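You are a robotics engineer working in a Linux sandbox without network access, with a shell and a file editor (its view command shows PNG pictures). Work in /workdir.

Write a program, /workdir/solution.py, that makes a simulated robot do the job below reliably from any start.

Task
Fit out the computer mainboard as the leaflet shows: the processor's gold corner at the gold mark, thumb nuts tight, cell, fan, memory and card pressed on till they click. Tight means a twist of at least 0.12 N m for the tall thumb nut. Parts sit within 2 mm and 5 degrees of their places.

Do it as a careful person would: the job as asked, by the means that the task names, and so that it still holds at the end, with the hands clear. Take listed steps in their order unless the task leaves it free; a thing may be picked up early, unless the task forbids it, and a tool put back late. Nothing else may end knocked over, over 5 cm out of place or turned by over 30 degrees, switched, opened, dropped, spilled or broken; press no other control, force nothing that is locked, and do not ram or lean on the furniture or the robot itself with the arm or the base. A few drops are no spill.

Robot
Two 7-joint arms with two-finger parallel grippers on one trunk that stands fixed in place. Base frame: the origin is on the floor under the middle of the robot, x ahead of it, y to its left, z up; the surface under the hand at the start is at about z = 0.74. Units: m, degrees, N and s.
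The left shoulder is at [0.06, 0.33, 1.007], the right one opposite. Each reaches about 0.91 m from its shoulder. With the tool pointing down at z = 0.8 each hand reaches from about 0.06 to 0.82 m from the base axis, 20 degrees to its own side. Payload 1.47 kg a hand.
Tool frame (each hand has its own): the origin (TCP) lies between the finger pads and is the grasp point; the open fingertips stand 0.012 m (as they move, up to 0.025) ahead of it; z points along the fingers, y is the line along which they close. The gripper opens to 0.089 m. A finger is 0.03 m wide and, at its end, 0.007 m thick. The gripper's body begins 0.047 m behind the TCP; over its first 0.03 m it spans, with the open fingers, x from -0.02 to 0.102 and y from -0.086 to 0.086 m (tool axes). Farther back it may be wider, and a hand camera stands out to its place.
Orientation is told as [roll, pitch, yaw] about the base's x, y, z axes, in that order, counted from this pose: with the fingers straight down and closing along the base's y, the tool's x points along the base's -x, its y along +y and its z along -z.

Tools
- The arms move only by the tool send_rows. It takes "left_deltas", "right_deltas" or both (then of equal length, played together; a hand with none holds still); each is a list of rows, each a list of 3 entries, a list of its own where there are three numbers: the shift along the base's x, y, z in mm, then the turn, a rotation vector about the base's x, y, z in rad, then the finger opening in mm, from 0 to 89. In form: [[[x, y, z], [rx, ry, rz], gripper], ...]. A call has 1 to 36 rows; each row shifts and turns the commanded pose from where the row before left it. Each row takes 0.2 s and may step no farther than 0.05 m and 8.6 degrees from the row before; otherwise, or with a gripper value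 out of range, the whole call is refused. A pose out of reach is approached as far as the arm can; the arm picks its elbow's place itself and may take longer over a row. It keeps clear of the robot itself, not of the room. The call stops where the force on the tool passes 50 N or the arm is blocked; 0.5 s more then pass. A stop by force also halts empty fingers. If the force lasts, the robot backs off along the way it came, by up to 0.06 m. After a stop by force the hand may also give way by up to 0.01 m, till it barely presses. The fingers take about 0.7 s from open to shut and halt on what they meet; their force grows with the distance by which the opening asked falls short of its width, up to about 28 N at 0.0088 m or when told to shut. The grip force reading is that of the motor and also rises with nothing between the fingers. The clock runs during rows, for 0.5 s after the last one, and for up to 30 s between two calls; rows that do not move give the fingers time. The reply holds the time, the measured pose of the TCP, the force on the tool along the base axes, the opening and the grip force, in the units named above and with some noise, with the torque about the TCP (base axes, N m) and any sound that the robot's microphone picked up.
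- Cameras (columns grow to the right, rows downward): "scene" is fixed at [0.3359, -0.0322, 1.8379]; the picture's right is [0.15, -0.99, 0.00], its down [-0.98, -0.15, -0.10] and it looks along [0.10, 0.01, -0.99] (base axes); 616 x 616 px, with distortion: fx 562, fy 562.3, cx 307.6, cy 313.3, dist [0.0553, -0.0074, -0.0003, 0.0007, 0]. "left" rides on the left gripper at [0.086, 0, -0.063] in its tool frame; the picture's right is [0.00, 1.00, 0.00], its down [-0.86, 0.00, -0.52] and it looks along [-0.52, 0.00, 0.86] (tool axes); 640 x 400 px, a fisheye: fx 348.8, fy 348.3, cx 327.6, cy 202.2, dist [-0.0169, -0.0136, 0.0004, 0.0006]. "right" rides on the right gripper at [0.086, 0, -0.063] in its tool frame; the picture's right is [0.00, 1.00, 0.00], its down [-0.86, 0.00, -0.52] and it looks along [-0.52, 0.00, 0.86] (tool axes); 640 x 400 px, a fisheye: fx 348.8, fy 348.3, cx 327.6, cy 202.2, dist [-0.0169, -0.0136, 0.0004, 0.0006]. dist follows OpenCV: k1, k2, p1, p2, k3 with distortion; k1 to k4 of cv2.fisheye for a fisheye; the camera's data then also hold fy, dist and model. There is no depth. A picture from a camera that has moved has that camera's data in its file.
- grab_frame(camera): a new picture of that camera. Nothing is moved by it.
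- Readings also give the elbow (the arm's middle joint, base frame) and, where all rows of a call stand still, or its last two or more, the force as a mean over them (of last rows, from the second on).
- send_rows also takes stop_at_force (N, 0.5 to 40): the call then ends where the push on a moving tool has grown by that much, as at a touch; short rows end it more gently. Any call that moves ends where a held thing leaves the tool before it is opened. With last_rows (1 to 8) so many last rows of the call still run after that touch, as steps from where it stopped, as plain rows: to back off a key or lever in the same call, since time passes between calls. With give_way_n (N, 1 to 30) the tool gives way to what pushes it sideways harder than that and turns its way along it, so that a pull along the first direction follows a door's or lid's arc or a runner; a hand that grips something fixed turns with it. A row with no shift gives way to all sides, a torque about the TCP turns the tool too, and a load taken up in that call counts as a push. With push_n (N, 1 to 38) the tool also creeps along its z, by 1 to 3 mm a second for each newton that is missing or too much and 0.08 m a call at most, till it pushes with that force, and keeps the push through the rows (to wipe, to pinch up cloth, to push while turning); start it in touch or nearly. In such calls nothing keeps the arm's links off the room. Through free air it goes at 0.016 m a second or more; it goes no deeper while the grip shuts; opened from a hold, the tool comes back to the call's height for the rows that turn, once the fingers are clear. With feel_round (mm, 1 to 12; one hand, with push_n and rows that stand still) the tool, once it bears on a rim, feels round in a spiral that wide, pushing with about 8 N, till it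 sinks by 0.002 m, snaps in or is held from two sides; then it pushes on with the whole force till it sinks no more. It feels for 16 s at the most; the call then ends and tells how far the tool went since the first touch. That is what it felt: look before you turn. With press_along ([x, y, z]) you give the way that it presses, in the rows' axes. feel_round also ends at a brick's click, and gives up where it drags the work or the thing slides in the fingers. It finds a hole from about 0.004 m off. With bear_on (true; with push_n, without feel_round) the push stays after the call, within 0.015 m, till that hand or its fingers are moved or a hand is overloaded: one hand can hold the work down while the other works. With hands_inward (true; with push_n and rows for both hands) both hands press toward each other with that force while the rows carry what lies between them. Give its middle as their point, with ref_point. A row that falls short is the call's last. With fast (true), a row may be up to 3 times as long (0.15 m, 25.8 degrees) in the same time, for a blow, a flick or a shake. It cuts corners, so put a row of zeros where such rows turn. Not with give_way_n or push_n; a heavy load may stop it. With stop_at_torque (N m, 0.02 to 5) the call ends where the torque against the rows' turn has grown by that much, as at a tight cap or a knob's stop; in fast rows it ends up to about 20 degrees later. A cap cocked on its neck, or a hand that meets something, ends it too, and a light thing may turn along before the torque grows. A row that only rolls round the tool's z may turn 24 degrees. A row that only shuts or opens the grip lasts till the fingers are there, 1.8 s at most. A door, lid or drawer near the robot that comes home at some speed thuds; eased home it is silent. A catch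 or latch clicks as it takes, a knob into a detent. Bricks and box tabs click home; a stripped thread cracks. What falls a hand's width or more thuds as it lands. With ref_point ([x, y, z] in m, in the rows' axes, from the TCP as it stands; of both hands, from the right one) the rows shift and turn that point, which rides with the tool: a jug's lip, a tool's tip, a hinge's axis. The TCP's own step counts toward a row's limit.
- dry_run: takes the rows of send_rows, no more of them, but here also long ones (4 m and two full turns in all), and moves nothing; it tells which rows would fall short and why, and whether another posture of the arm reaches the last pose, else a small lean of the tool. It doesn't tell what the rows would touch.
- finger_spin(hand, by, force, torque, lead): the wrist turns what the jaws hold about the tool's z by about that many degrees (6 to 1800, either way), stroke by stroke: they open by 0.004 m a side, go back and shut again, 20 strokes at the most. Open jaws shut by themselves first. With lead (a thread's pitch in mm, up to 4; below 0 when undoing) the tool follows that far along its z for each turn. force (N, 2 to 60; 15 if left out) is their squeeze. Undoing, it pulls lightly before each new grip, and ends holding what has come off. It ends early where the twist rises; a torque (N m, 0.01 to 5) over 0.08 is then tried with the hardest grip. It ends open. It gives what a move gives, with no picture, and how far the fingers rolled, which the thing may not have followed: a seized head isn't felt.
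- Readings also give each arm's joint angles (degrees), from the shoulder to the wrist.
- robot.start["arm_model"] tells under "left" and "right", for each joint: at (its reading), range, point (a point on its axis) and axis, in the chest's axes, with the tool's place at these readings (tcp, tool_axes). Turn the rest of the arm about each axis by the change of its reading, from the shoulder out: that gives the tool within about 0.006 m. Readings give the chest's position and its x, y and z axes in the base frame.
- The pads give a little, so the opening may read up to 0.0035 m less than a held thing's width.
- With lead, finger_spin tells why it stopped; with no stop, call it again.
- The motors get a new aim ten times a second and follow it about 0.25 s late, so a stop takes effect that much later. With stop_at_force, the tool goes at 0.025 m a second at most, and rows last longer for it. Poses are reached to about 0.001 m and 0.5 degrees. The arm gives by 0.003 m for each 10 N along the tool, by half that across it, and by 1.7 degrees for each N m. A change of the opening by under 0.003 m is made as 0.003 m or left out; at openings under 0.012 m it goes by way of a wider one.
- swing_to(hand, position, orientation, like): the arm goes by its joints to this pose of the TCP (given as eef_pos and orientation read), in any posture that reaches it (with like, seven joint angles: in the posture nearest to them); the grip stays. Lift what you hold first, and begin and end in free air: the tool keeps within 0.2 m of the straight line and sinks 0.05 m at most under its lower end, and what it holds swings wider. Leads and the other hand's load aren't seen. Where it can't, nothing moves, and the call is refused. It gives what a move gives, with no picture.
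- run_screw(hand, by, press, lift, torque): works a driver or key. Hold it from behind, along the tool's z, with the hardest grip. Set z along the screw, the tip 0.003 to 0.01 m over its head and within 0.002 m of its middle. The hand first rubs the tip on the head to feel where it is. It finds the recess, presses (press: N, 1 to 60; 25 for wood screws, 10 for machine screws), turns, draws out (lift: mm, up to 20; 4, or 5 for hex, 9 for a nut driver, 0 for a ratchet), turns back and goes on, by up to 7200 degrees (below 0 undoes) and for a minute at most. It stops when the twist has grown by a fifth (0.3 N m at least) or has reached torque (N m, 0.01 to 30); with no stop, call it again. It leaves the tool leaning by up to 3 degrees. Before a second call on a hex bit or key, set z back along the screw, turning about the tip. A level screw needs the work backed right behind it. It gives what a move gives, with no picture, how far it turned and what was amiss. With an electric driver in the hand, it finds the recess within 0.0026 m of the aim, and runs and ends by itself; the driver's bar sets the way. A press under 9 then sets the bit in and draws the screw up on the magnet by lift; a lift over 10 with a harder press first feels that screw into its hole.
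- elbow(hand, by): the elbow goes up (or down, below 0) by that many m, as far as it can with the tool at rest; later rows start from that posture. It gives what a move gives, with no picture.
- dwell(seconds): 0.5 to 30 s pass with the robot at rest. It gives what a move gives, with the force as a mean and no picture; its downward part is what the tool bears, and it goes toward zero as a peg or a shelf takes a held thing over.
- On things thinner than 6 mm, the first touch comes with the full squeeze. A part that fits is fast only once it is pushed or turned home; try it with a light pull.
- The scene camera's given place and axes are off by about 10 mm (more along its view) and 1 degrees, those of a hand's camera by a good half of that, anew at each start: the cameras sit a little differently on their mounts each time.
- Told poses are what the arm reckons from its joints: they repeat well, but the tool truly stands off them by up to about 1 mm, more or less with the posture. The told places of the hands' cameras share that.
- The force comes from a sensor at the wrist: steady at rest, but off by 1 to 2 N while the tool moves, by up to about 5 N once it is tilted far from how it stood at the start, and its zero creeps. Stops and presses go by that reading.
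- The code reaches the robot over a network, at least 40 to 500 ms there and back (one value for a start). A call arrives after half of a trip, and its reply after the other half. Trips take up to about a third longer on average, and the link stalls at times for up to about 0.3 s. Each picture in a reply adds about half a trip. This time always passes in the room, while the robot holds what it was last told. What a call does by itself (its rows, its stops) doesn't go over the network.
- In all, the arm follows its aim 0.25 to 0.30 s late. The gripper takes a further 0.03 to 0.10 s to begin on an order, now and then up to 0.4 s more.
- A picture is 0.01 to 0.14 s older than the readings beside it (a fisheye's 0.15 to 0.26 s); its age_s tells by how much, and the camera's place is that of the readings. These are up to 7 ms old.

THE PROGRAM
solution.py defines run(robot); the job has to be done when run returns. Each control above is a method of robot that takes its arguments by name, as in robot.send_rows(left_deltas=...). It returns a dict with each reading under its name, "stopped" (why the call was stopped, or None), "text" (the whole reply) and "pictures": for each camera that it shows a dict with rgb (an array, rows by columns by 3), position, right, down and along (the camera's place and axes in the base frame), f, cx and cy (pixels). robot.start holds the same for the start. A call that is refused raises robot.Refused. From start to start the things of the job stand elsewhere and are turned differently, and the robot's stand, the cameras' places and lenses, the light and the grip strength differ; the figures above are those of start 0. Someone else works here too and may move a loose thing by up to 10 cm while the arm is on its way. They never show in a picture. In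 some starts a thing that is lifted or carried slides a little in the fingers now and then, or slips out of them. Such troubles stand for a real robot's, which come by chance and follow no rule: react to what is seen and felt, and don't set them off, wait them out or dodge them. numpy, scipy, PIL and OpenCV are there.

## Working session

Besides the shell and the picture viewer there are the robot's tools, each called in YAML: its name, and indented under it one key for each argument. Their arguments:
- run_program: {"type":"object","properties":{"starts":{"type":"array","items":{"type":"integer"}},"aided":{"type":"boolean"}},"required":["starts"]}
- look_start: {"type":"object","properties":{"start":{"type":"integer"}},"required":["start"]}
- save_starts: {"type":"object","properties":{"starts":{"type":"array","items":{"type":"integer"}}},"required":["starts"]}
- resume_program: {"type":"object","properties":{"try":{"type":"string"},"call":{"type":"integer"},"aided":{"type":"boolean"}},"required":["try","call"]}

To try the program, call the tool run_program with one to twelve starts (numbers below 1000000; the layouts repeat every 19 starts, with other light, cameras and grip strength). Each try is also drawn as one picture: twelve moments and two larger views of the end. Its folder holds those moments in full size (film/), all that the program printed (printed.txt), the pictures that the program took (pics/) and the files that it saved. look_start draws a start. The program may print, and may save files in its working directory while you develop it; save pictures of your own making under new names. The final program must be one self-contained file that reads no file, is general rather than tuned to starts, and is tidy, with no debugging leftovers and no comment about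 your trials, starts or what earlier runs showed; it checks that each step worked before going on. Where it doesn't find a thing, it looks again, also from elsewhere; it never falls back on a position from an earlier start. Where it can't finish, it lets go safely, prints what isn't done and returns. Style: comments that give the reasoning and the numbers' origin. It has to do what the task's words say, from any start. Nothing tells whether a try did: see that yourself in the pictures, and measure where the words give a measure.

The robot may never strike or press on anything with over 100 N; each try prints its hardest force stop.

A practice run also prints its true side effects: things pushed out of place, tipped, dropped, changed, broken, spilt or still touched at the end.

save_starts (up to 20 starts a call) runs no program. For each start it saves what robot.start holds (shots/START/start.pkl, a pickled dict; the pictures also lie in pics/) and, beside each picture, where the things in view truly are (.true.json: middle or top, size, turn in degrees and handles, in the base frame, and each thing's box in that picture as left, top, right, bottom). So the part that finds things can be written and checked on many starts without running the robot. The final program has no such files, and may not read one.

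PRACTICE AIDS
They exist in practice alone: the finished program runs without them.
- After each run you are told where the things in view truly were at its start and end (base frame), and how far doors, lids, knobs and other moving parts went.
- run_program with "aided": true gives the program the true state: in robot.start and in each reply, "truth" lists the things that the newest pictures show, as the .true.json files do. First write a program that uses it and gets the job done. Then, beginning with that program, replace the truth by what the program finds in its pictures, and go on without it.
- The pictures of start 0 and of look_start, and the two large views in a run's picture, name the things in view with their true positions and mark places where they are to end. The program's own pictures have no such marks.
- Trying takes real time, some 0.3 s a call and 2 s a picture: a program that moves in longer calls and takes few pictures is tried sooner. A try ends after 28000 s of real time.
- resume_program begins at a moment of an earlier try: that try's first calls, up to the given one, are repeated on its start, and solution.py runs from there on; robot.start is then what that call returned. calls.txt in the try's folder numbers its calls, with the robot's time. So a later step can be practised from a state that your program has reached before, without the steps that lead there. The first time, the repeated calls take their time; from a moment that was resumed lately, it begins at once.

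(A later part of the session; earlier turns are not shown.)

```bash
cd /workdir && cat src/50_search.py src/60_grips.py
```

```text
# ---------------------------------------------------------------------------
# Finding things
# ---------------------------------------------------------------------------


class Rest:
    """A way for a thing to lie. The pose counts from the support under the thing's middle, and
    it may be turned by any of the yaws. It tilts by about the wobble, as on a peg or a mat's edge.
    What has fallen among other things may be propped up at any height, and tilt much more.
    A thing that is leaning falls flat once it is put down in the open."""

    def __init__(self, pose=np.eye(4), yaws=(0, 360), wobble=0.3, leaning=False):
        self.pose, self.yaws, self.wobble, self.leaning = pose, yaws, wobble, leaning
        self.propped, self.flat = False, None

    def fallen(self, propped):
        rest = Rest(self.pose, self.yaws, 15 if propped else max(self.wobble, 6), self.leaning)
        rest.propped, rest.flat = propped, self
        return rest


ROUND = (0, 1)


class Kind:
    """What one sort of thing looks like. It is sought where its hue (weights and least value)
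    or, without one, any edge shows densely within the window (mm). The slack (mm) sets how
    finely. A turn by the symmetry about its z leaves it as it was; round things get 15 degrees.
    A small, plain outline fits clutter rather well, so a greater share of it has to match.
    The toppled rests are only looked for after a mishap. The ends are a turn that swaps two like ends."""

    def __init__(self, name, shape, rests, symmetry, slack, window, hue=None, density=0.1, share=0.35,
                 toppled=(), ends=()):
        self.name, self.shape, self.rests, self.slack, self.share = name, shape, rests, slack, share
        self.symmetry, self.window, self.hue, self.density = symmetry, window, hue, density
        self.fallen, self.propped = ([rest.fallen(propped) for rest in (*rests, *toppled)] for propped in (False, True))
        self.ends = [np.eye(4), *ends]
        self.turns = np.array([end @ turn(z=angle) for end in self.ends for angle in range(0, 360, symmetry)])
        corners = np.concatenate(shape.boxes)
        self.middle = (corners.min(0) + corners.max(0)) / 2
        edges = apply(rests[0].pose, shape.pieces[:, 0])
        self.radius, self.height = max(norm(edges[:, :2], axis=1)), np.median(edges[:, 2])

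    def aligned(self, pose, like):
        """Of the poses that look the same as this one, the nearest to the other."""
        pose = max((pose @ end for end in self.ends), key=lambda turned: turned[:3, 2] @ like[:3, 2])
        between = pose[:3, :3].T @ like[:3, :3]
        angle = np.degrees(np.arctan2(between[1, 0] - between[0, 1], between[0, 0] + between[1, 1]))
        return pose @ turn(z=angle if self.symmetry <= 15 else self.symmetry * round(angle / self.symmetry))


class Thing:
    def __init__(self, kind, pose, rest=None, counts=(0, 0), views=()):
        self.kind, self.pose, self.rest = kind, pose, rest or kind.rests[0]
        self.views, self.looks = list(views), 0  # the pictures that show it, and how often it has been examined
        visible, matching = counts
        self.share, self.evidence = matching / max(visible, 1), matching - BY_CHANCE * visible

    @property
    def middle(self):
        return apply(self.pose, self.kind.middle)

    @property
    def foot(self):
        """The point of its support from which its rest counts."""
        return place_of(self.pose @ inv(self.rest.pose))

    @property
    def solids(self):
        return solids(self.pose, self.kind.shape.boxes)

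    def overlaps(self, others):
        return bool(others) and gaps(self.solids, np.concatenate([other.solids for other in others]), 0).min() < -2.5


def on_side(radius, height, side=90):
    return shift(z=radius) @ turn(y=side) @ shift(z=-height / 2)


BY_CHANCE = 0.33  # the share of a wrong outline that may meet edges all the same
NUT_LYING = shift(z=7.5) @ turn(y=83.6) @ shift(z=-22.5)  # on its tip and the rim of its knob
CARD_FACE_UP = shift(0, 31, 1.5) @ turn(x=90)
CARD_FACE_DOWN = shift(0, -31, 10.7) @ turn(y=4.8) @ turn(x=-90)  # on its bracket and its cooler

MAINBOARD = Kind('mainboard', BOARD, [Rest(shift(z=TRAY))], 360, 5, 60, (GREEN, 0.1))
LEAFLET = Kind('leaflet', leaflet_shape(), [Rest(LEAFLET_LEAN, (-15, 15))], 360, 5, 30)
PEG_MAT = Kind('peg mat', peg_mat_shape(), [Rest()], 360, 8, 60, (-GOLD, -0.08), 0.4)
CLIP_MAT = Kind('clip mat', clip_mat_shape(), [Rest(yaws=(0, 180))], 180, 8, 60, (-GOLD, -0.08), 0.4)
MATS = PEG_MAT, CLIP_MAT
PROCESSOR = Kind('processor', processor_shape(), [Rest()], 360, 2.5, 45, (GREEN, 0.12),
                 toppled=[Rest(over(4.4), (0, 90))])
CELL = Kind('cell', cell_shape(), [Rest(yaws=ROUND)], 15, 1.5, 24, density=0.2, share=0.55,
            toppled=[Rest(over(3.2), ROUND),
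                     *(Rest(on_side(z, 3.2, slant), wobble=12, leaning=True) for z, slant in ((7.6, 40), (10, 72)))])
SPACER = Kind('spacer', spacer_shape(), [Rest(yaws=ROUND)], 15, 1.3, 12, density=0.3, share=0.66,
              toppled=[Rest(on_side(6, 12), (0, 180))], ends=[over(12)])
SINK = Kind('heat sink', sink_shape(), [Rest(yaws=(0, 180))], 180, 3, 50, density=0.45)
NUT = Kind('thumb nut', nut_shape(), [Rest(NUT_LYING, wobble=6), Rest(yaws=ROUND, wobble=2)], 15, 2.3, 18,
           density=0.3, share=0.42, toppled=[Rest(over(45), ROUND, 2)])
FAN = Kind('fan', fan_shape(), [Rest(yaws=(0, 90))], 90, 3, 25, (BLUE, 0.25),
           toppled=[Rest(over(15), (0, 90)), Rest(on_side(28, 15))])
STICK = Kind('memory stick', stick_shape(), [Rest(wobble=3)], 360, 3, 25, (RED, 0.5), share=0.42,
             toppled=[Rest(on_side(3.4, 33.5, side)) for side in (90, -90)])
CARD = Kind('card', card_shape(), [Rest(CARD_FACE_UP, wobble=5), Rest(CARD_FACE_DOWN, wobble=5)], 360, 3.5, 35,
            (BLUE, 0.25))

SIDEWAYS = 240  # farther to the side of a camera, things are too small and too much hidden
CLOSE_BY = 12  # the radius within which a thing is sought finely, where it has been seen before


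def level(z):
    """A floor that has this height everywhere."""
    return lambda place: z


def promising(kind, view, centre, radius, z, pitch, upturned):
    """The places round the centre where this picture may show the middle of such a thing. If it
    may be upturned, its hue may be hidden."""
    eye = view.pose[:2, 3]
    if norm(centre - eye) > radius + SIDEWAYS:
        return np.zeros((0, 2))
    low = np.maximum(centre - radius, eye - SIDEWAYS) - kind.window
    high = np.minimum(centre + radius, eye + SIDEWAYS) + kind.window
    grid = lattice(low[0], high[0], low[1], high[1], pitch)
    points = at_height(grid, z + kind.height)
    colours, shown = view.plan(points)
    brightness, density = colours.mean(-1) + 20, kind.density
    if view.changed is not None:
        cue, density = view.is_new(view.pixels(apply(inv(view.pose), points))) > 0, 0.4
    else:
        cue = norm(cv2.morphologyEx(colours, cv2.MORPH_GRADIENT, np.ones((3, 3))), axis=-1) > 0.2 * brightness
        if kind.hue:
            cue = (cue & upturned) | (colours @ kind.hue[0] > kind.hue[1] * brightness)
    cue &= cv2.erode(np.uint8(shown), np.ones((3, 3))) > 0
    window = int(kind.window / pitch) | 1
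    dense = (cv2.blur(np.float32(cue), (window, window)) > density) | (radius <= CLOSE_BY)
    return grid[dense & shown & (norm(grid - centre, axis=-1) <= radius) & (norm(grid - eye, axis=-1) <= SIDEWAYS)]


def guesses(kind, rests, view, centre, radius, floor):
    """Rough poses of such a thing round the centre, each with its score."""
    slack = kind.slack / 2 if radius <= CLOSE_BY else kind.slack
    upturned = any(tilt_of(rest.pose) > 140 for rest in rests)
    places = promising(kind, view, centre[:2], radius, floor(centre), 1.5 * slack, upturned)
    tiles = np.floor(places / np.clip(1.8 * kind.radius, 15, 100))
    for tile in np.unique(tiles, axis=0):
        here = places[(tiles == tile).all(1)]
        middle = here.mean(0)
        support = shift(*middle, floor(middle))
        for rest in rests:
            for yaw in np.arange(*rest.yaws, np.degrees(1.7 * slack / kind.radius)):
                pose = support @ turn(z=yaw) @ rest.pose
                scores = sweep(kind.shape, view, pose, here - middle, slack)
                yield scores.max(), Thing(kind, shift(*(here[scores.argmax()] - middle)) @ pose, rest)


def fitted_to(views, guess, floor, older=()):
    """The thing near the guess that best fits the nearest three pictures and the older ones, or None."""
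    kind, rest, foot, pose = guess.kind, guess.rest, guess.foot, guess.pose
    eyes = sorted((v for v in views if v.shows(apply(inv(v.pose), foot), fingers=False)),
                  key=lambda view: norm(place_of(view.pose) - foot))[:3] + list(older)
    if not eyes:
        return None
    if not rest.propped:
        # The guess slides along the line of sight onto the support that is really under it.
        sight = foot - place_of(eyes[0].pose)
        pose = shift(*sight * (floor(foot) - foot[2]) / sight[2]) @ pose
    spread = [8, 8, 0.6 + 0.4 * rest.wobble, rest.wobble, rest.wobble, 10]
    pose, _ = refine(kind.shape, eyes, pose, spread, (int(4 + 2 * kind.slack), 5, 3, 2))
    visible, matching = np.sum([matches(view, kind.shape, inv(view.pose) @ pose) for view in eyes], 0)
    # A few edges match anywhere, so at least two thirds of one whole outline are asked for.
    visible = max(visible, 0.67 * len(kind.shape.seen_from(apply(inv(pose), place_of(eyes[0].pose)))))
    return Thing(kind, pose, rest, (visible, matching), eyes) if matching > BY_CHANCE * visible else None


def best_of(things):
    return max(filter(None, things), key=lambda thing: thing.evidence, default=None)


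def search(kind, rests, views, floor, known, centre, radius, last_seen=None, older=()):
    """The best match of this kind round the centre, clear of the known things, or None."""
    taken = [thing for thing in known if thing.kind not in MATS or kind in MATS]
    views = [view.without(taken) for view in views]
    rough = [scored for view in views for scored in guesses(kind, rests, view, centre, radius, floor)]
    rough.sort(key=lambda scored: -scored[0])
    tried = [last_seen] if last_seen else []
    for rest in rests:  # each gets its turn, as a simple outline scores higher by chance
        enough = len(tried) + 4 + 6 // len(rests)
        for guess in [guess for _, guess in rough if guess.rest is rest][:200]:
            if len(tried) < enough and not any(alike(guess, other) for other in tried) and not guess.overlaps(taken):
                tried.append(guess)

    def best_fit(candidates):
        fits = (fitted_to(views, guess, floor, older) for guess in candidates)
        return best_of(fit for fit in fits if fit and not fit.overlaps(taken))

    # A fit can catch on a highlight or a shadow, so it is begun again from all round.
    found = best_fit(tried)
    for size in 0.8, 2.2, 2.2, 0.8:
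        if found and (size < 1 or found.share < 0.75):
            nudged = [Thing(kind, shift(*by) @ found.pose, found.rest) for by in circle(0, 0, size * kind.slack, 6)]
            found = best_of([found, best_fit(nudged)])
    # What has fallen shows its plainer sides, and may be partly hidden.
    return found if found and found.share > kind.share * (0.9 if found.rest.flat else 1) else None


def shows_plus(cell):
    """Whether the face of the cell that is up has the dark plus sign in its middle."""
    face = cell.pose if cell.pose[2, 2] > 0 else cell.pose @ over(3.2)
    shades = []
    for view in cell.views[:2]:
        middle, ring = (view.colours(apply(face, at_height(circle(0, 0, radius, 8), 3.2))).mean(-1)
                        for radius in (0.5, 6.5))
        if len(middle) and len(ring):
            shades.append(middle.min() / np.median(ring))
    return min(shades, default=0) < 0.87


def shows_label(fan):
    """Whether the side of the fan that is up has the blue label on its hub."""
    face = fan.pose if fan.pose[2, 2] > 0 else fan.pose @ over(15)
    colours = np.concatenate([view.colours(apply(face, at_height(circle(0, 0, 4, 8), 14))) for view in fan.views[:3]])
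    return not len(colours) or np.median(colours @ BLUE / (colours.mean(-1) + 20)) > 0.15


# These have the same outline from both sides, so a mark has to tell which side is up.
SHOWS_TOP = {CELL: shows_plus, FAN: shows_label}


def alike(a, b):
    return a.rest is b.rest and norm(a.middle - b.middle) < 3 * a.kind.slack and apart(a.pose, b.pose)[1] < 20


# ---------------------------------------------------------------------------
# Ways to hold the parts
# ---------------------------------------------------------------------------


def gripper(opening, width=None):
    """The hand as boxes in the tool's frame, for all openings between these two."""
    width = opening if width is None else width
    tip, inner, outer = max(tip_z(opening), tip_z(width)), width / 2, opening / 2
    finger = [box(-16, 16, inner, outer + 7, tip - 6, tip), box(-16, 16, inner, outer + 14, tip - 48, tip - 6),
              box(-20, 20, inner, outer + 45, -65, -25)]
    body = [box(-20, 20, -52, 52, -65, -47), box(-38, 38, -52, 52, -130, -65), box(30, 106, -22, 22, -130, -47),
            box(-45, 45, -45, 45, -290, -130)]
    return finger + [opposite(b) for b in finger] + body


# What a grip is good for: fitting the part, offering it to the other hand, or only shifting it.
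# A makeshift holds less of the part, and is for getting it out of a tight place.
FIT, OFFER, SHIFT, MAKESHIFT = range(4)


class Grip:
    """The tool's pose in a part's frame. The jaws come in open by the play beyond the part's
    width. With feel, the fingertips go down till they touch, as there is little to take."""

    def __init__(self, pose, width, play, use, cost, feel):
        self.pose, self.width, self.play, self.use, self.cost, self.feel = pose, width, play, use, cost, feel
        self.open, self.release = width + play, width + min(play, 7)
        self.shut = max(width - 10, 0)  # 8.8 mm short of the width gives the full force
        self.least, self.most = width - 3.5, width + 2  # the openings that show a hold; the pads give a little


def pinches(frame, yaws, leans, width, rise, play=12, use=FIT, cost=0.0, feel=False):
    """Grips from above the frame, with the lowest corner of the pads at the height of its origin.
    Leaning lengthens the arm's reach, but the pads then overlap the part, which rises above their
    corner, only in a wedge. That wedge's centre is put over the origin."""
    for yaw, lean in itertools.product(yaws, leans):
        ahead = np.clip(rise / 3 / np.tan(np.radians(lean + 1e-3)), 4, 15)
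        before, after = frame @ turn(z=yaw), shift(x=-ahead) @ hand(0, lean) @ shift(15, 0, -tip_z(width))
        yield Grip(before @ after, width, play, use, cost + lean / 6, feel)
        for aside in (0,) if lean else (0, -7, 7, -12, 12):
            pose = before @ shift(aside, 0, min(0.3 * rise, 2.5)) @ after
            yield Grip(pose, width, min(play, 6), MAKESHIFT, cost + lean / 6 + abs(aside) / 9, feel)


def clutches(thing):
    """Grips for a part that lies askew. The jaws come down round its middle, along one of its
    axes, and shut on whatever is between them. As it may swing round, any opening will do."""
    points = np.concatenate([solid[0] + (CUBE * solid[4]) @ solid[1:4] for solid in thing.solids])
    for axis, depth in itertools.product(thing.pose[:3, :3].T, (0.0, 0.3, 0.55)):
        frame = shift(*thing.middle) @ turn(z=np.degrees(np.arctan2(axis[1], axis[0])))
        x, y, z = apply(inv(frame), points).T
        y, z = y[np.abs(x) < 20], z[np.abs(x) < 20]
        tip = z.min() + max(0.8, depth * np.ptp(z))
        held = y[z > tip]
        # On a face that slopes up between them, the fingertips would slide off.
        slope = np.ptp(held) - np.ptp(y[z > min(tip + 3, z.max() - 0.1)])
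        if abs(axis[2]) < 0.8 and np.ptp(held) < WIDE_OPEN - 12 and (slope < 2 or not depth):
            frame = inv(thing.pose) @ frame @ shift(0, (held.min() + held.max()) / 2, tip)
            for grip in pinches(frame, ALONG_X, LEANS[:4], np.ptp(held), z.max() - tip, 12, SHIFT, 5 * depth, True):
                grip.shut, grip.least, grip.most = 0.0, 2.5, grip.open - 1
                yield grip


LEANS = 0, 8, 16, 24, 32, 40
ALONG_X, ALONG_Y, ALL_ROUND = (0, 180), (90, 270), (0, 90, 180, 270)
ON_SIDE, OTHER_SIDE, CARD_FACE, CARD_BACK = turn(y=-90), turn(y=90), turn(x=-90), turn(x=90)
GRIPS = {
    # By its lid, with the fingertips on the green rim, so that they stay clear of the socket.
    # Where its edges stand free, it can be taken by them, from either side.
    PROCESSOR: [*pinches(shift(z=1.7), ALL_ROUND, (0, 4, 8, 16), 30.2, 2.7, play=4, feel=True),
                *pinches(shift(z=-2.5), ALL_ROUND, LEANS[:2], 37.5, 6, use=SHIFT),
                *pinches(over(3.3), ALL_ROUND, LEANS[:2], 37.5, 6, use=OFFER)],
    # The cell shoots out of the fingers unless they reach down to its foot. Two hands can hold its
    # rim at once if one of them uses only a corner of its pads. A leaning cell is taken across.
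    CELL: [*pinches(shift(z=0.7), [0], LEANS[:2], 20, 2.7, feel=True),
           *pinches(shift(z=0.3), [0], LEANS[2:5], 20, 2.7, use=SHIFT, feel=True),
           *pinches(shift(3, 0, -2.5), [0], LEANS[4:], 20, 2.7, use=SHIFT),
           *pinches(over(2.7), [0], LEANS[:1], 20, 2.7, use=OFFER),
           *(grip for slant in range(30, 91, 15)
             for grip in pinches(shift(z=1.6) @ turn(y=-slant) @ shift(z=-3.5), ALONG_X, [0], 20, 5, use=SHIFT))],
    # A toppled spacer is offered at the very edge of the pads, which leaves its other end free.
    SPACER: [*pinches(shift(z=5), [0], LEANS, 12, 7), *pinches(shift(z=8), [0], LEANS[:2], 12, 4, play=6, cost=4),
             *(grip for grip in pinches(shift(z=-10.5) @ ON_SIDE @ shift(z=-4), ALONG_X, LEANS[:1], 12, 10, 10, OFFER)
               if grip.use == OFFER),
             *pinches(shift(z=6) @ ON_SIDE @ shift(z=-4), ALL_ROUND, LEANS, 12, 10, 10, SHIFT)],
    SINK: [*pinches(shift(z=16), (0, 90), LEANS[:4], 55.5, 17, play=14)],
    # The knob is taken above the heat sink's pins. A lying nut is taken by its shaft, or failing
    # that by its knob or end to end, to be laid down at a better place.
    NUT: [*pinches(shift(z=35.5), [0], LEANS[:4], 17.7, 9.5, play=8.5),
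          *pinches(shift(z=10) @ ON_SIDE @ shift(z=-3.8), ALONG_X, LEANS, 9.8, 8.7, 16, OFFER, feel=True),
          *pinches(shift(z=16) @ ON_SIDE @ shift(z=-3.8), ALONG_X, LEANS, 9.8, 8.7, 12, OFFER, 1, feel=True),
          *pinches(over(18), [0], LEANS[:4], 9.8, 18, 16, OFFER),
          *pinches(shift(z=39) @ ON_SIDE @ shift(z=-4), ALONG_X, LEANS, 17.7, 12, 12, SHIFT),
          *pinches(shift(z=22.5) @ ON_SIDE @ shift(z=-2.5), ALONG_Y, LEANS, 45, 7, 14, SHIFT)],
    FAN: [*pinches(shift(z=3), [0], LEANS[:4], 55.8, 12, play=16),
          *(grip for frame in (over(12), shift(z=7.5) @ ON_SIDE @ shift(z=6))
            for grip in pinches(frame, ALONG_X, LEANS[:3], 55.8, 12, 16, OFFER))],
    # Only the thin ends of the fingers fit between two sticks on the board. A stick that lies
    # flat is taken by its edges, near an end so as to leave its middle to the other hand.
    STICK: [*pinches(shift(z=25), ALONG_Y, range(0, 33, 4), 6.8, 8.5, play=14),
            *pinches(shift(z=28), ALONG_Y, range(0, 33, 4), 6.8, 5.5, play=14, cost=0.5),
            *(grip for side in (ON_SIDE, OTHER_SIDE) for y, use in ((-42, OFFER), (42, OFFER), (0, SHIFT))
              for grip in pinches(shift(0, y, 16.75) @ side @ shift(z=-2.4), ALONG_Y,
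                                  LEANS[:3], 33.5, 5.8, 12, use, feel=True))],
    # The card is fitted by its cooler and picked up by its port or, face down, by its edges.
    CARD: [*pinches(shift(8.3, 3.85, 35), ALONG_X, LEANS[:3], 9.3, 13, play=16),
           *pinches(shift(-47.6, 2.8, 30.6) @ CARD_FACE, ALONG_Y, LEANS[:4], 19.4, 11, 12, OFFER),
           *pinches(shift(-39, 4, 30.6) @ CARD_FACE, ALONG_X, LEANS[:1], 17.1, 9, 12, OFFER, 2),
           *pinches(shift(8.3, 3, 34.2) @ CARD_FACE, ALONG_X, LEANS[:4], 27.9, 5.5, 12, SHIFT),
           *pinches(shift(8.3, 3.2, 34.2) @ CARD_FACE, ALONG_Y, LEANS[:4], 35.8, 5.3, 10, SHIFT),
           *pinches(shift(-38, 4.5, 26.2) @ CARD_BACK, ALONG_X, LEANS[:1], 52.4, 5, 14, OFFER)],
}
# The shut fingers, set flat on top of the cell. Only where the arm's reach demands it do they lean
# and press with an edge, since that can flip the cell.
FINGERTIPS = [Grip(shift(z=3.2) @ hand(0, lean) @ shift(15 * (lean > 0), 0, -tip_z(0)), 0, 0, FIT, lean, False)
              for lean in LEANS[:3]]
```

```bash
cd /workdir && cat src/70_plan.py src/30_models.py
```

```text
# ---------------------------------------------------------------------------
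# What is where, and how a part gets to its place
# ---------------------------------------------------------------------------


class Scene:
    def __init__(self):
        self.board = None
        self.things = []  # all that lies about
        self.mounted = []  # the kind of each fitted part, and its pose on the board
        self.snags = []  # the tool's poses at which a grip has failed

    def fitted(self):
        return [Thing(kind, self.board @ place) for kind, place in self.mounted]

    def known(self, but=None):
        if self.board is None:
            return []
        return [Thing(MAINBOARD, self.board), *self.fitted(), *(thing for thing in self.things if thing is not but)]

    def loose(self, kind):
        return [thing for thing in self.things if thing.kind is kind]

    def solids(self, but=None):
        table = solids(shift(z=TABLE_Z), [box(-2000, 2000, -2000, 2000, -1000, 0)])
        return np.concatenate([table, *(thing.solids for thing in self.known(but))])

    def floor(self, place):
        """The height of the table, board, mat or pedestal at this place. Pegs and clips carry nothing."""
        z = TABLE_Z + TRAY * (np.abs(apply(inv(self.board), [*place[:2], TABLE_Z])[:2]).max() < 96)
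        for mat in (thing for thing in self.things if thing.kind in MATS):
            x, y, _ = apply(inv(mat.pose), [*place[:2], TABLE_Z])
            for low, high in mat.kind.shape.boxes:
                if min((high - low)[:2]) > 11 and low[0] - 2 < x < high[0] + 2 and low[1] - 2 < y < high[1] + 2:
                    z = max(z, TABLE_Z + high[2])
        return z

    def settle(self, thing):
        """Corrects what the pictures tell badly of a part: its tilt, which side is up, and its height."""
        kind, rest = thing.kind, thing.rest
        if rest.flat:
            support = shift(*thing.foot) @ turn(z=yaw_of(thing.pose @ inv(rest.pose)))
            flat = fitted_to([], Thing(kind, support @ rest.pose, rest.flat), self.floor, thing.views)
            if flat and flat.share > thing.share - 0.07:
                thing.pose = flat.pose
        upright = thing.pose[2, 2] > 0
        if rest.flat and kind in SHOWS_TOP and abs(rest.pose[2, 2]) > 0.9 and SHOWS_TOP[kind](thing) != upright:
            rests = kind.propped if rest.propped else kind.fallen
            thing.pose, thing.rest = thing.pose @ over(2 * kind.middle[2]), rests[int(upright)]
        supports = self.solids()[:2]
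        thing.pose = shift(z=np.clip(-gaps(thing.solids, supports).min() - 0.3, 0, 4)) @ thing.pose
        return thing


def effort(arm, tools, boxes, obstacles):
    """How awkward each of these tool poses is for work from above; infinite where impossible."""
    cost = np.full(len(tools), np.inf)
    upright = np.flatnonzero((tools[:, 2, 2] < -0.65) & (np.abs(tools[:, 2, 1]) < 0.25))
    if not len(upright):
        return cost
    tools = tools[upright]
    # The arm also has to come in from above, and to have some reach left for corrections.
    above = tools.copy()
    above[:, :3, 3] += 6 * unit((tools[:, :3, 3] - arm.chain.shoulder) * [1, 1, 0]) + HOVER * UP
    joints = arm.chain.solve([tools, above]).reshape(2, -1, 7)
    stretched = np.maximum(40 - joints[..., 3].min(0), 0) / 15
    wound_up = np.maximum(np.abs(joints[0, :, 6]) - 100, 0) / 50
    room = gaps(solids(tools, boxes), obstacles, 4).min(1)
    tight = np.sum((4 - room) ** 2, 1) / 4
    # The wrist keeps clear of the other arm, and of the wall on the right.
    wrists = tools[:, :2, 3] - 250 * tools[:, :2, 2]
    barred = (room.min(1) < 0) | (wrists[:, 1] < np.minimum(tools[:, 1, 3], -350) - 20)
    for name, parking in PARKING.items():
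        barred |= (name != arm.name) & (norm(wrists - parking[:2, 3], axis=1) < 220)
    askew = 15 * np.abs(tools[:, 2, 1])
    cost[upright] = np.where(barred | np.isnan(stretched), np.inf, stretched + wound_up + tight + askew)
    return cost


def choices(arms, kind, poses, grips, obstacles, releasing=False, snags=()):
    """For each arm and grip that can do it, the least effort to hold a part at one of these
    poses, and that pose, turned by whichever of the part's symmetries suits."""
    poses = (np.array(poses)[:, None] @ kind.turns).reshape(-1, 4, 4)
    best = {}
    for arm, grip in itertools.product(arms, grips):
        tools = poses @ grip.pose
        cost = effort(arm, tools, gripper(grip.release if releasing else grip.open, grip.width), obstacles)
        for snag in snags:  # what has failed is rather tried from another side
            cost += 3 * ((norm(tools[:, :3, 3] - place_of(snag), axis=1) < 15) & (tools[:, :3, 1] @ snag[:3, 1] > 0.85))
        if np.isfinite(cost.min()):
            best[arm, grip] = cost.min() + grip.cost, poses[cost.argmin()]
    return best


def meeting(giver, offer, taker, hold, kind, obstacles):
    """The effort of the easiest hand-over, and the part's pose at it as the giver's grip and as
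    the taker's counts it. The tools lean equally to both sides, each towards its own arm."""
    holds = kind.turns @ hold.pose
    giving = solids(offer.pose, gripper(offer.open, offer.width))
    room = gaps(solids(holds, gripper(hold.open, hold.width)), giving, 10).min((1, 2))
    best = np.inf, None, None
    if room.max() < 2:
        return best
    own, other = offer.pose[:3, 2], holds[:, :3, 2]
    across = unit(own - other) * (1 if giver.name == 'right' else -1)
    down = unit(np.cross(np.cross(across, own + other - 0.01 * offer.pose[:3, 0]), across))
    upright = np.tile(np.eye(4), (len(holds), 1, 1))
    upright[:, :3, :3] = np.stack([np.cross(across, -down), across, -down], 1)
    upright[:, :3, 3] = -np.einsum('nij,nj->ni', upright[:, :3, :3], (holds[:, :3, 3] + place_of(offer.pose)) / 2)
    # Before the board's near edge both arms reach well, and nothing would fall on the board.
    for extra, (x, z, yaw) in enumerate(itertools.product((420, 470), (850, 900), (0, 25, -25))):
        poses = shift(x, 0, z) @ turn(z=yaw) @ upright
        cost = np.where(room < 2, np.inf, (10 - room) / 4 + extra / 10)
        for arm, tools, grip in (giver, poses @ offer.pose, offer), (taker, poses @ holds, hold):
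            joints = arm.chain.solve([tools, tools @ shift(z=-80)]).reshape(2, -1, 7)
            cost += np.nan_to_num(np.maximum(np.abs(joints[..., 6]).max(0) - 100, 0) / 50, nan=np.inf)
            cost[gaps(solids(tools, gripper(grip.open)), obstacles).min((1, 2)) < 20] = np.inf
        if cost.min() < best[0]:
            best = cost.min(), poses[cost.argmin()], poses[cost.argmin()] @ kind.turns[cost.argmin()]
        if best[0] < (10 - room.max()) / 4 + 1:
            break
    return best


class Plan:
    """A part is taken at the start by an arm with a grip, perhaps handed over, and put down at
    the goal: its place on the board if the plan is final, else a better place on the table."""

    def __init__(self, cost, arm, grip, start, goal, handover=None, final=True):
        self.cost, self.arm, self.grip, self.start, self.goal = cost, arm, grip, start, goal
        self.handover, self.final = handover, final


def direct_plan(kind, takes, puts, obstacles):
    """The easiest plan that joins one of the ways to take a part to one of those to fit it."""
    best = Plan(np.inf, *[None] * 4)
    for (arm, grip), (cost, start) in sorted(takes.items(), key=lambda item: item[1][0]):
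        for (other, hold), (more, goal) in sorted(puts.items(), key=lambda item: item[1][0]):
            if cost + more >= best.cost:
                break
            if other is arm and hold is grip:
                best = Plan(cost + more, arm, grip, start, goal)
            elif other is not arm and grip.use == OFFER:
                passing, given, taken = meeting(arm, grip, other, hold, kind, obstacles)
                if cost + more + passing < best.cost:
                    best = Plan(cost + more + passing, arm, grip, start, goal, (hold, given, taken))
    return best


EASY_PLACE = 440, 0  # both arms reach it well


def free_spots(scene, but):
    """Places on the table within easy reach of both arms, those with the most room first."""
    spots = at_height(lattice(340, 560, -240, 240, 20).reshape(-1, 2), TABLE_Z)
    probes = solids([shift(*spot) for spot in spots], [box(-1, 1, -1, 1, 1, 3)])
    room = gaps(probes, scene.solids(but)[1:], 90).min((1, 2))
    return spots[np.argsort(norm(spots[:, :2] - EASY_PLACE, axis=1) / 20 - room)]


def resting_place(scene, arm):
    """A pose in which the arm can lay down what it holds: as such a part lies, or else on its foot."""
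    kind, spot = arm.load.kind, shift(*free_spots(scene, None)[0])
    for rest in [rest.pose for rest in kind.fallen] + [np.eye(4)]:
        poses = np.array([spot @ turn(z=yaw) @ rest @ turned for yaw in range(0, 360, 30) for turned in kind.turns])
        tools = shift(z=4) @ poses @ inv(arm.load.pose)
        cost = effort(arm, tools, gripper(arm.grip.open, arm.grip.width), scene.solids())
        if np.isfinite(cost.min()):
            return poses[cost.argmin()]
    # It is held so askew that none of these can be had.
    upright = spot @ hand(0) @ arm.load.pose
    return shift(z=TABLE_Z - heights(solids(upright, kind.shape.boxes))[0].min()) @ upright


DETOUR = 8.0  # the effort that putting a part down and taking it anew is worth


def plan_for(scene, arms, thing, places, only_aside=False):
    """The easiest plan to get this part to one of these places on the board, or None."""
    kind, obstacles = thing.kind, scene.solids(but=thing)
    grips = [grip for grip in GRIPS[kind] if grip.use != MAKESHIFT]
    spot = shift(*free_spots(scene, thing)[0])
    upside_down = tilt_of(thing.pose) > 140
    if upside_down:  # it is turned over from hand to hand, and laid down to be looked at anew
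        goals = [spot @ shift(z=3) @ turn(z=yaw) for yaw in range(0, kind.symmetry, 45)]
        puts = choices(arms, kind, goals, [grip for grip in grips if grip.use != OFFER and not grip.feel], obstacles)
    else:
        puts = choices(arms, kind, scene.board @ places, [grip for grip in grips if grip.use == FIT], obstacles, True)
    askew = list(clutches(thing))
    for at_hand in grips, [grip for grip in GRIPS[kind] if grip.use == MAKESHIFT], askew:
        takes = choices(arms, kind, [thing.pose], at_hand, obstacles, snags=scene.snags)
        best = direct_plan(kind, {} if only_aside or thing.rest.leaning else takes, puts, obstacles)
        best.final = not upside_down
        for (arm, grip), (cost, start) in sorted(takes.items(), key=lambda item: item[1][0])[:3]:
            if cost + DETOUR >= best.cost:
                break
            # The part keeps the side up that it has. What is clutched comes flat only when it is let go.
            flat = thing.rest.pose @ inv(thing.pose) @ start
            lying = shift(*-thing.middle[:2], -np.min(heights(thing.solids))) @ start if at_hand is askew else flat
            for yaw in range(0, 360, 45):
                goal = spot @ turn(z=yaw) @ lying
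                tool = shift(z=0.5) @ goal @ grip.pose
                down = effort(arm, tool[None], gripper(grip.open, grip.width), obstacles)[0]
                if cost + down + DETOUR < best.cost:
                    at_rest = spot if thing.rest.leaning else spot @ turn(z=yaw) @ flat
                    onward = direct_plan(kind, choices(arms, kind, [at_rest], grips, obstacles), puts, obstacles)
                    # An upright stick would fall over on the table, which costs a hand-over.
                    total = cost + down + onward.cost + DETOUR * (3 if kind is STICK and tilt_of(goal) < 45 else 1)
                    if total < best.cost:
                        best = Plan(total, arm, grip, start, goal, final=False)
        if np.isfinite(best.cost):
            return best
    return None


def nudge_for(scene, arms, thing):
    """The best way to push a part that no hand can take, or to tip it over, with a fingertip:
    the arm, its opening, and the tool's first and last pose. None if there is no way."""
    obstacles = scene.solids(but=thing)
    bottom, top = np.min(heights(thing.solids)), np.max(heights(thing.solids))
    levels = bottom + 1.5, (bottom + top) / 2, top - 2.5
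    walls = obstacles[heights(obstacles)[1] > bottom + 4]
    best, back = (np.inf, None), np.arange(2, 110, 2.0)
    for bearing in range(0, 360, 15):
        ahead = turn(z=bearing)[:3, 0]
        path = np.array([shift(*by * ahead) @ thing.pose for by in range(0, 31, 5)])
        room = gaps(solids(path, thing.kind.shape.boxes), walls, 20).min((1, 2))
        steps = np.cumprod(room > min(room[0], 0) - 1).sum() - 1
        if steps < 2:
            continue
        # Room is what it is pushed for, but it is not to be pushed out of the arms' reach.
        gain = room[steps] - 0.2 * max(0, norm(path[steps, :2, 3] - EASY_PLACE) - 200)
        for yaw, opening, z in itertools.product(ALL_ROUND, (0, 40, WIDE_OPEN), levels):
            # The fingertip is drawn back from the part's middle till it is clear of it.
            fingertip = shift(0, (opening / 2 + 3.5) * (opening > 0), tip_z(opening))
            tool = shift(*thing.middle[:2], z) @ hand(bearing + yaw) @ inv(fingertip)
            tools = np.tile(tool, (len(back), 1, 1))
            tools[:, :3, 3] -= back[:, None] * ahead
            first = tools[(gaps(solids(tools, gripper(opening)), thing.solids, 2).min((1, 2)) > 1.5).argmax()]
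            way = np.array([shift(*by * ahead) @ first for by in np.linspace(0, 5 * steps + 2, 4)])
            tried = sum(apart(first, snag)[0] < 8 for snag in scene.snags)
            for arm in arms:
                if 6 * tried - gain < best[0]:
                    cost = effort(arm, way, gripper(opening), obstacles).max() + 6 * tried - gain
                    if cost < best[0]:
                        best = cost, (arm, opening, way[0], way[-1])
    return best[1]
# ---------------------------------------------------------------------------
# The things, as measured in calibrated close-ups
# ---------------------------------------------------------------------------

TABLE_Z = 740.0
TRAY = 16.4  # from the table to the board's green top, whose middle is the board's origin
SOCKET = np.array([-18.0, 32.0])
STUDS = [SOCKET + (x, y) for y in (37.5, -37.5) for x in (37.5, -37.5)]
STUD_TOP = 26.0
HOLDER = np.array([-58.0, -42.0])
MEMORY_SLOTS = (54.0, 73.0)
CARD_SLOT = -78.0


def board_shape():
    shape = Shape(box(-106, 106, -106, 106, -TRAY, 0), box(-95, -78, -12, 85, 0, 27), box(83, 94, -31, 23, 0, 12),
                  box(-20, 14, -52, -28, 0, 8), box(-72, -64, 6, 59, 0, 7), box(-47, 9, 79, 87, 0, 5),
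                  box(-71, 25, -82, -74, 0, 7), box(33, 47, -79, -57, 0, 6.5), box(-38, 2, 12, 52, 0, 2.9),
                  *(box(x - 2, x + 2, -49, -35, 0, 2.4) for x in (-68, -48)),
                  *(box(-66, -50, y - 3, y + 3, 0, 2.4) for y in (-51, -33)),
                  *(box(x - 3.6, x + 3.6, -50, 95, 0, 6.2) for x in MEMORY_SLOTS),
                  *(box(x - 2.5, x + 2.5, y - 2.5, y + 2.5, 0, STUD_TOP) for x, y in STUDS))
    shape.prism(square(0, 0, 94.8), -1.6, 0, GREEN, 6)
    shape.patch([(-49.2, 0.8), (-37.5, 0.8), (-49.2, 12.5)], 0, GOLD, 1.5)
    shape.patch(square(*SOCKET, 17.7), 3.1, GOLD, 2.5).patch(square(*SOCKET, 5.5), 3.1, -GOLD)
    shape.prism(circle(*HOLDER, 12.1), 0, 2.9, -GREEN).patch(rect(-63.2, -52.8, -44.2, -39.8), 1, LIGHT, 1.5)
    for x, y in [(-68, 10 + 9 * k) for k in range(6)] + [(36, -60), (44, -68), (36, -76)]:
        shape.patch(circle(x, y, 3.15, 12), 6.5, LIGHT)
    for chip in square(62, -77, 7), rect(74, 81, -80, -72), rect(22, 32, -44, -36), square(-79.5, -55.5, 4.5):
        shape.prism(chip, 0, 0.8, -GREEN)
    shape.patch(rect(83.3, 93.6, -30.5, 22.5), 11.8, LIGHT, 3)
    for x in MEMORY_SLOTS:
        shape.patch(rect(x - 3.75, x + 3.75, 90.7, 95.1), 9.6, LIGHT, 1.5)
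    shape.patch(rect(-70.7, -66.4, -81.8, -74.2), 9.6, LIGHT, 1.5)
    shape.prism(rect(-66.4, 24.9, -81.7, -74.3), 0, 6.7, BLUE, 4).prism(rect(-20.2, 14.1, -51.7, -28.3), 0, 8, BLUE, 3)
    return shape


BOARD = board_shape()


# Each part has its origin in the middle of its foot, and the board's axes when it is fitted.


def processor_shape():
    shape = Shape(box(-18.75, 18.75, -18.75, 18.75, 0, 1.3), box(-15, 15, -15, 15, 0, 4.4))
    shape.prism(square(0, 0, 18.75), 0, 1.3, GREEN).patch(square(0, 0, 15.1), 4.4, LIGHT)
    shape.add(Shape().patch(square(0, 0, 18.75), 0, ANY), over(0))
    shape.patch([(-14, -14), (-6, -14), (-14, -6)], 4.4, GOLD, 1)
    return shape.patch([(-18.8, -18.8), (-9, -18.8), (-18.8, -9)], 1.3, GOLD, 1.5)


def cell_shape():
    face = Shape().patch(circle(0, 0, 10.1), 3.2, ANY)
    return Shape(*disc(10, 0, 3.2)).add(face, np.eye(4)).add(face, over(3.2))


def spacer_shape():
    end = Shape().patch(circle(0, 0, 6.05, 16), 12, ANY).patch(circle(0, 0, 2.7, 16), 12, DARK)
    return Shape(*disc(6, 0, 12)).add(end, np.eye(4)).add(end, over(12)).prism(circle(0, 0, 6, 16), 0, 12, ANY, 3)


def sink_shape():
    shape = Shape(box(-28, 28, -28, 28, 0, 33.6)).prism(rect(-27.6, 27.6, -28, 28), 6.3, 33.6, ANY, 4)
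    for x in (-13.75, 0, 13.75):  # three of the 21 fins, to tell which way they run
        shape.patch(rect(x - 0.7, x + 0.7, -14, 14), 33.6, LIGHT, 4)
    corner = Shape(box(31, 44, 31, 44, 4.6, 6.3), box(26, 35, 26, 35, 4.6, 6.3), box(20.3, 23.7, 20.3, 23.7, 33, 39))
    corner.patch(circle(37.5, 37.5, 2.95, 12), 6.3, ANY).patch(circle(37.5, 37.5, 7, 16), 6.3, ANY)
    corner.prism(circle(22, 22, 1.7, 8), 33.6, 37.5, RED, 1.2)
    for quarter in range(4):
        shape.add(corner, turn(z=90 * quarter))
    return shape


def fan_shape():
    outline = [p[:2] for k in range(4) for p in apply(turn(z=90 * k), [(27.9, 24, 0), (26.7, 26.7, 0), (24, 27.9, 0)])]
    shape = Shape(box(-28, 28, -28, 28, 0, 15)).prism(outline, 0, 15, DARK, 3).patch(circle(0, 0, 8.1), 14.1, BLUE)
    for x, y in square(0, 0, 22):
        hole = Shape().patch(circle(x, y, 2.3, 8), 15, DARK)
        shape.add(hole, np.eye(4)).add(hole, over(15))
    return shape


def nut_shape():
    shape = Shape(*disc(4.9, 0, 33), *disc(8.85, 33, 45))
    shape.add(Shape().patch(circle(0, 0, 2.4, 8), 0, DARK), over(0))
    return shape.prism(circle(0, 0, 4.9, 16), 0, 33, ANY).prism(circle(0, 0, 8.85), 33, 45, ANY)


def stick_shape():
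    shape = Shape(box(-3.4, 3.4, -63.5, 63.5, 7.7, 33.5), box(-0.7, 0.7, -66.5, 66.5, 0, 12))
    shape.prism(rect(-3.4, 3.4, -63.5, 51.6), 7.7, 33.3, RED, 4)
    shape.prism(rect(-3.5, 3.5, 51.6, 63.6), 7.7, 33.5, LIGHT, 1.5)
    face = Shape().patch(rect(-30.7, 30.7, 13.4, 28.1), 3.4, -RED, 3).patch(rect(-65, 65, 0.5, 3.6), 0.7, GOLD, 5)
    return shape.add(face, turn(z=90) @ turn(x=90)).add(face, turn(z=-90) @ turn(x=90))


def card_shape():
    """Drawn as it lies on its back, with the gold edge on y = 0, and then stood up."""
    cooler, port = box(-9.6, 26.2, -48.2, -20.3, 0, 8.5), box(-55.7, -37.9, -39.2, -22.1, 0, 13.1)
    bracket = box(-57.3, -55.8, -62, -10, -1.3, 15.4)
    flat = Shape(box(-56, 42.1, -52.4, -10, -0.8, 0.8), box(-42.1, 42.1, -10, 0, -0.8, 0.8), cooler, port, bracket)
    flat.prism([(-56, -52.4), (42.1, -52.4), (42.1, 0), (-42.1, 0), (-42.1, -10), (-56, -10)], -0.8, 0.8, BLUE, 3)
    flat.prism(rect(-9.6, 26.2, -48.2, -20.3), 0.8, 8.5, -BLUE, 3)
    flat.prism(rect(-29.7, -18.1, -26, -16.4), 0.8, 2.4, -BLUE)
    flat.patch(rect(-55.7, -37.9, -39.2, -22.1), 13.1, LIGHT).patch(rect(-57.3, -55.8, -62, -10), 15.4, LIGHT, 3)
    flat.add(Shape().patch(rect(-57.3, -55.8, 10, 62), 1.3, LIGHT, 3), turn(x=180))
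    flat.prism(rect(-27.4, 40.8, -4, -1.1), -0.9, 0.9, GOLD, 3)
    return Shape().add(flat, turn(x=-90))


MAT = unit(DARK - GOLD)  # darker and greyer than the table


def peg_mat_shape():
    shape = Shape(box(-100, 100, -105, 105, 0, 4), box(43, 67, -80, -56, 4, 11), box(-36, -24, -74, -62, 4, 11))
    shape.prism(rect(-100, 100, -105, 105), 0, 4, MAT, 8)
    for x, (y, top) in itertools.product((-72, -24, 24, 72), ((0, 12), (68, 17))):
        shape.add(Shape(box(-2, 2, -2, 2, 4, top)).prism(circle(0, 0, 2, 8), 4, top, DARK, 1.5), shift(x, y))
    return shape


def clip_mat_shape():
    """It has two clips for each memory stick at its +x end, and two for the card at the other."""
    clips = [box(x - 6.5, x + 6.5, y - 5, y + 5, 4, 12) for x, y in rect(31.5, 74, -45, 45)]
    clips += [box(x - 5, x + 5, 3, 17, 4, 12) for x in (-74, -30)]
    return Shape(box(-95, 95, -80, 80, 0, 4), *clips).prism(rect(-95, 95, -80, 80), 0, 4, MAT, 8)


# The leaflet is an A3 sheet that leans back by 30 degrees. Its origin is the middle of its
# foot, its x runs up the sheet, and the box takes in the stand behind it.
LEAFLET_LEAN = turn(y=-60)


def leaflet_shape():
    shape = Shape(box(0, 300, -211, 211, -130, 0))
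    for a, b, outward in [((0, 210), (0, -210), (-1, 0)), ((0, 210), (150, 210), (0, 1)),
                          ((0, -210), (150, -210), (0, -1))]:
        shape.edge([*a, 0], [*b, 0], [*outward, 0], UP, np.zeros(3), unit(LIGHT - GOLD), 10)
    return shape
```

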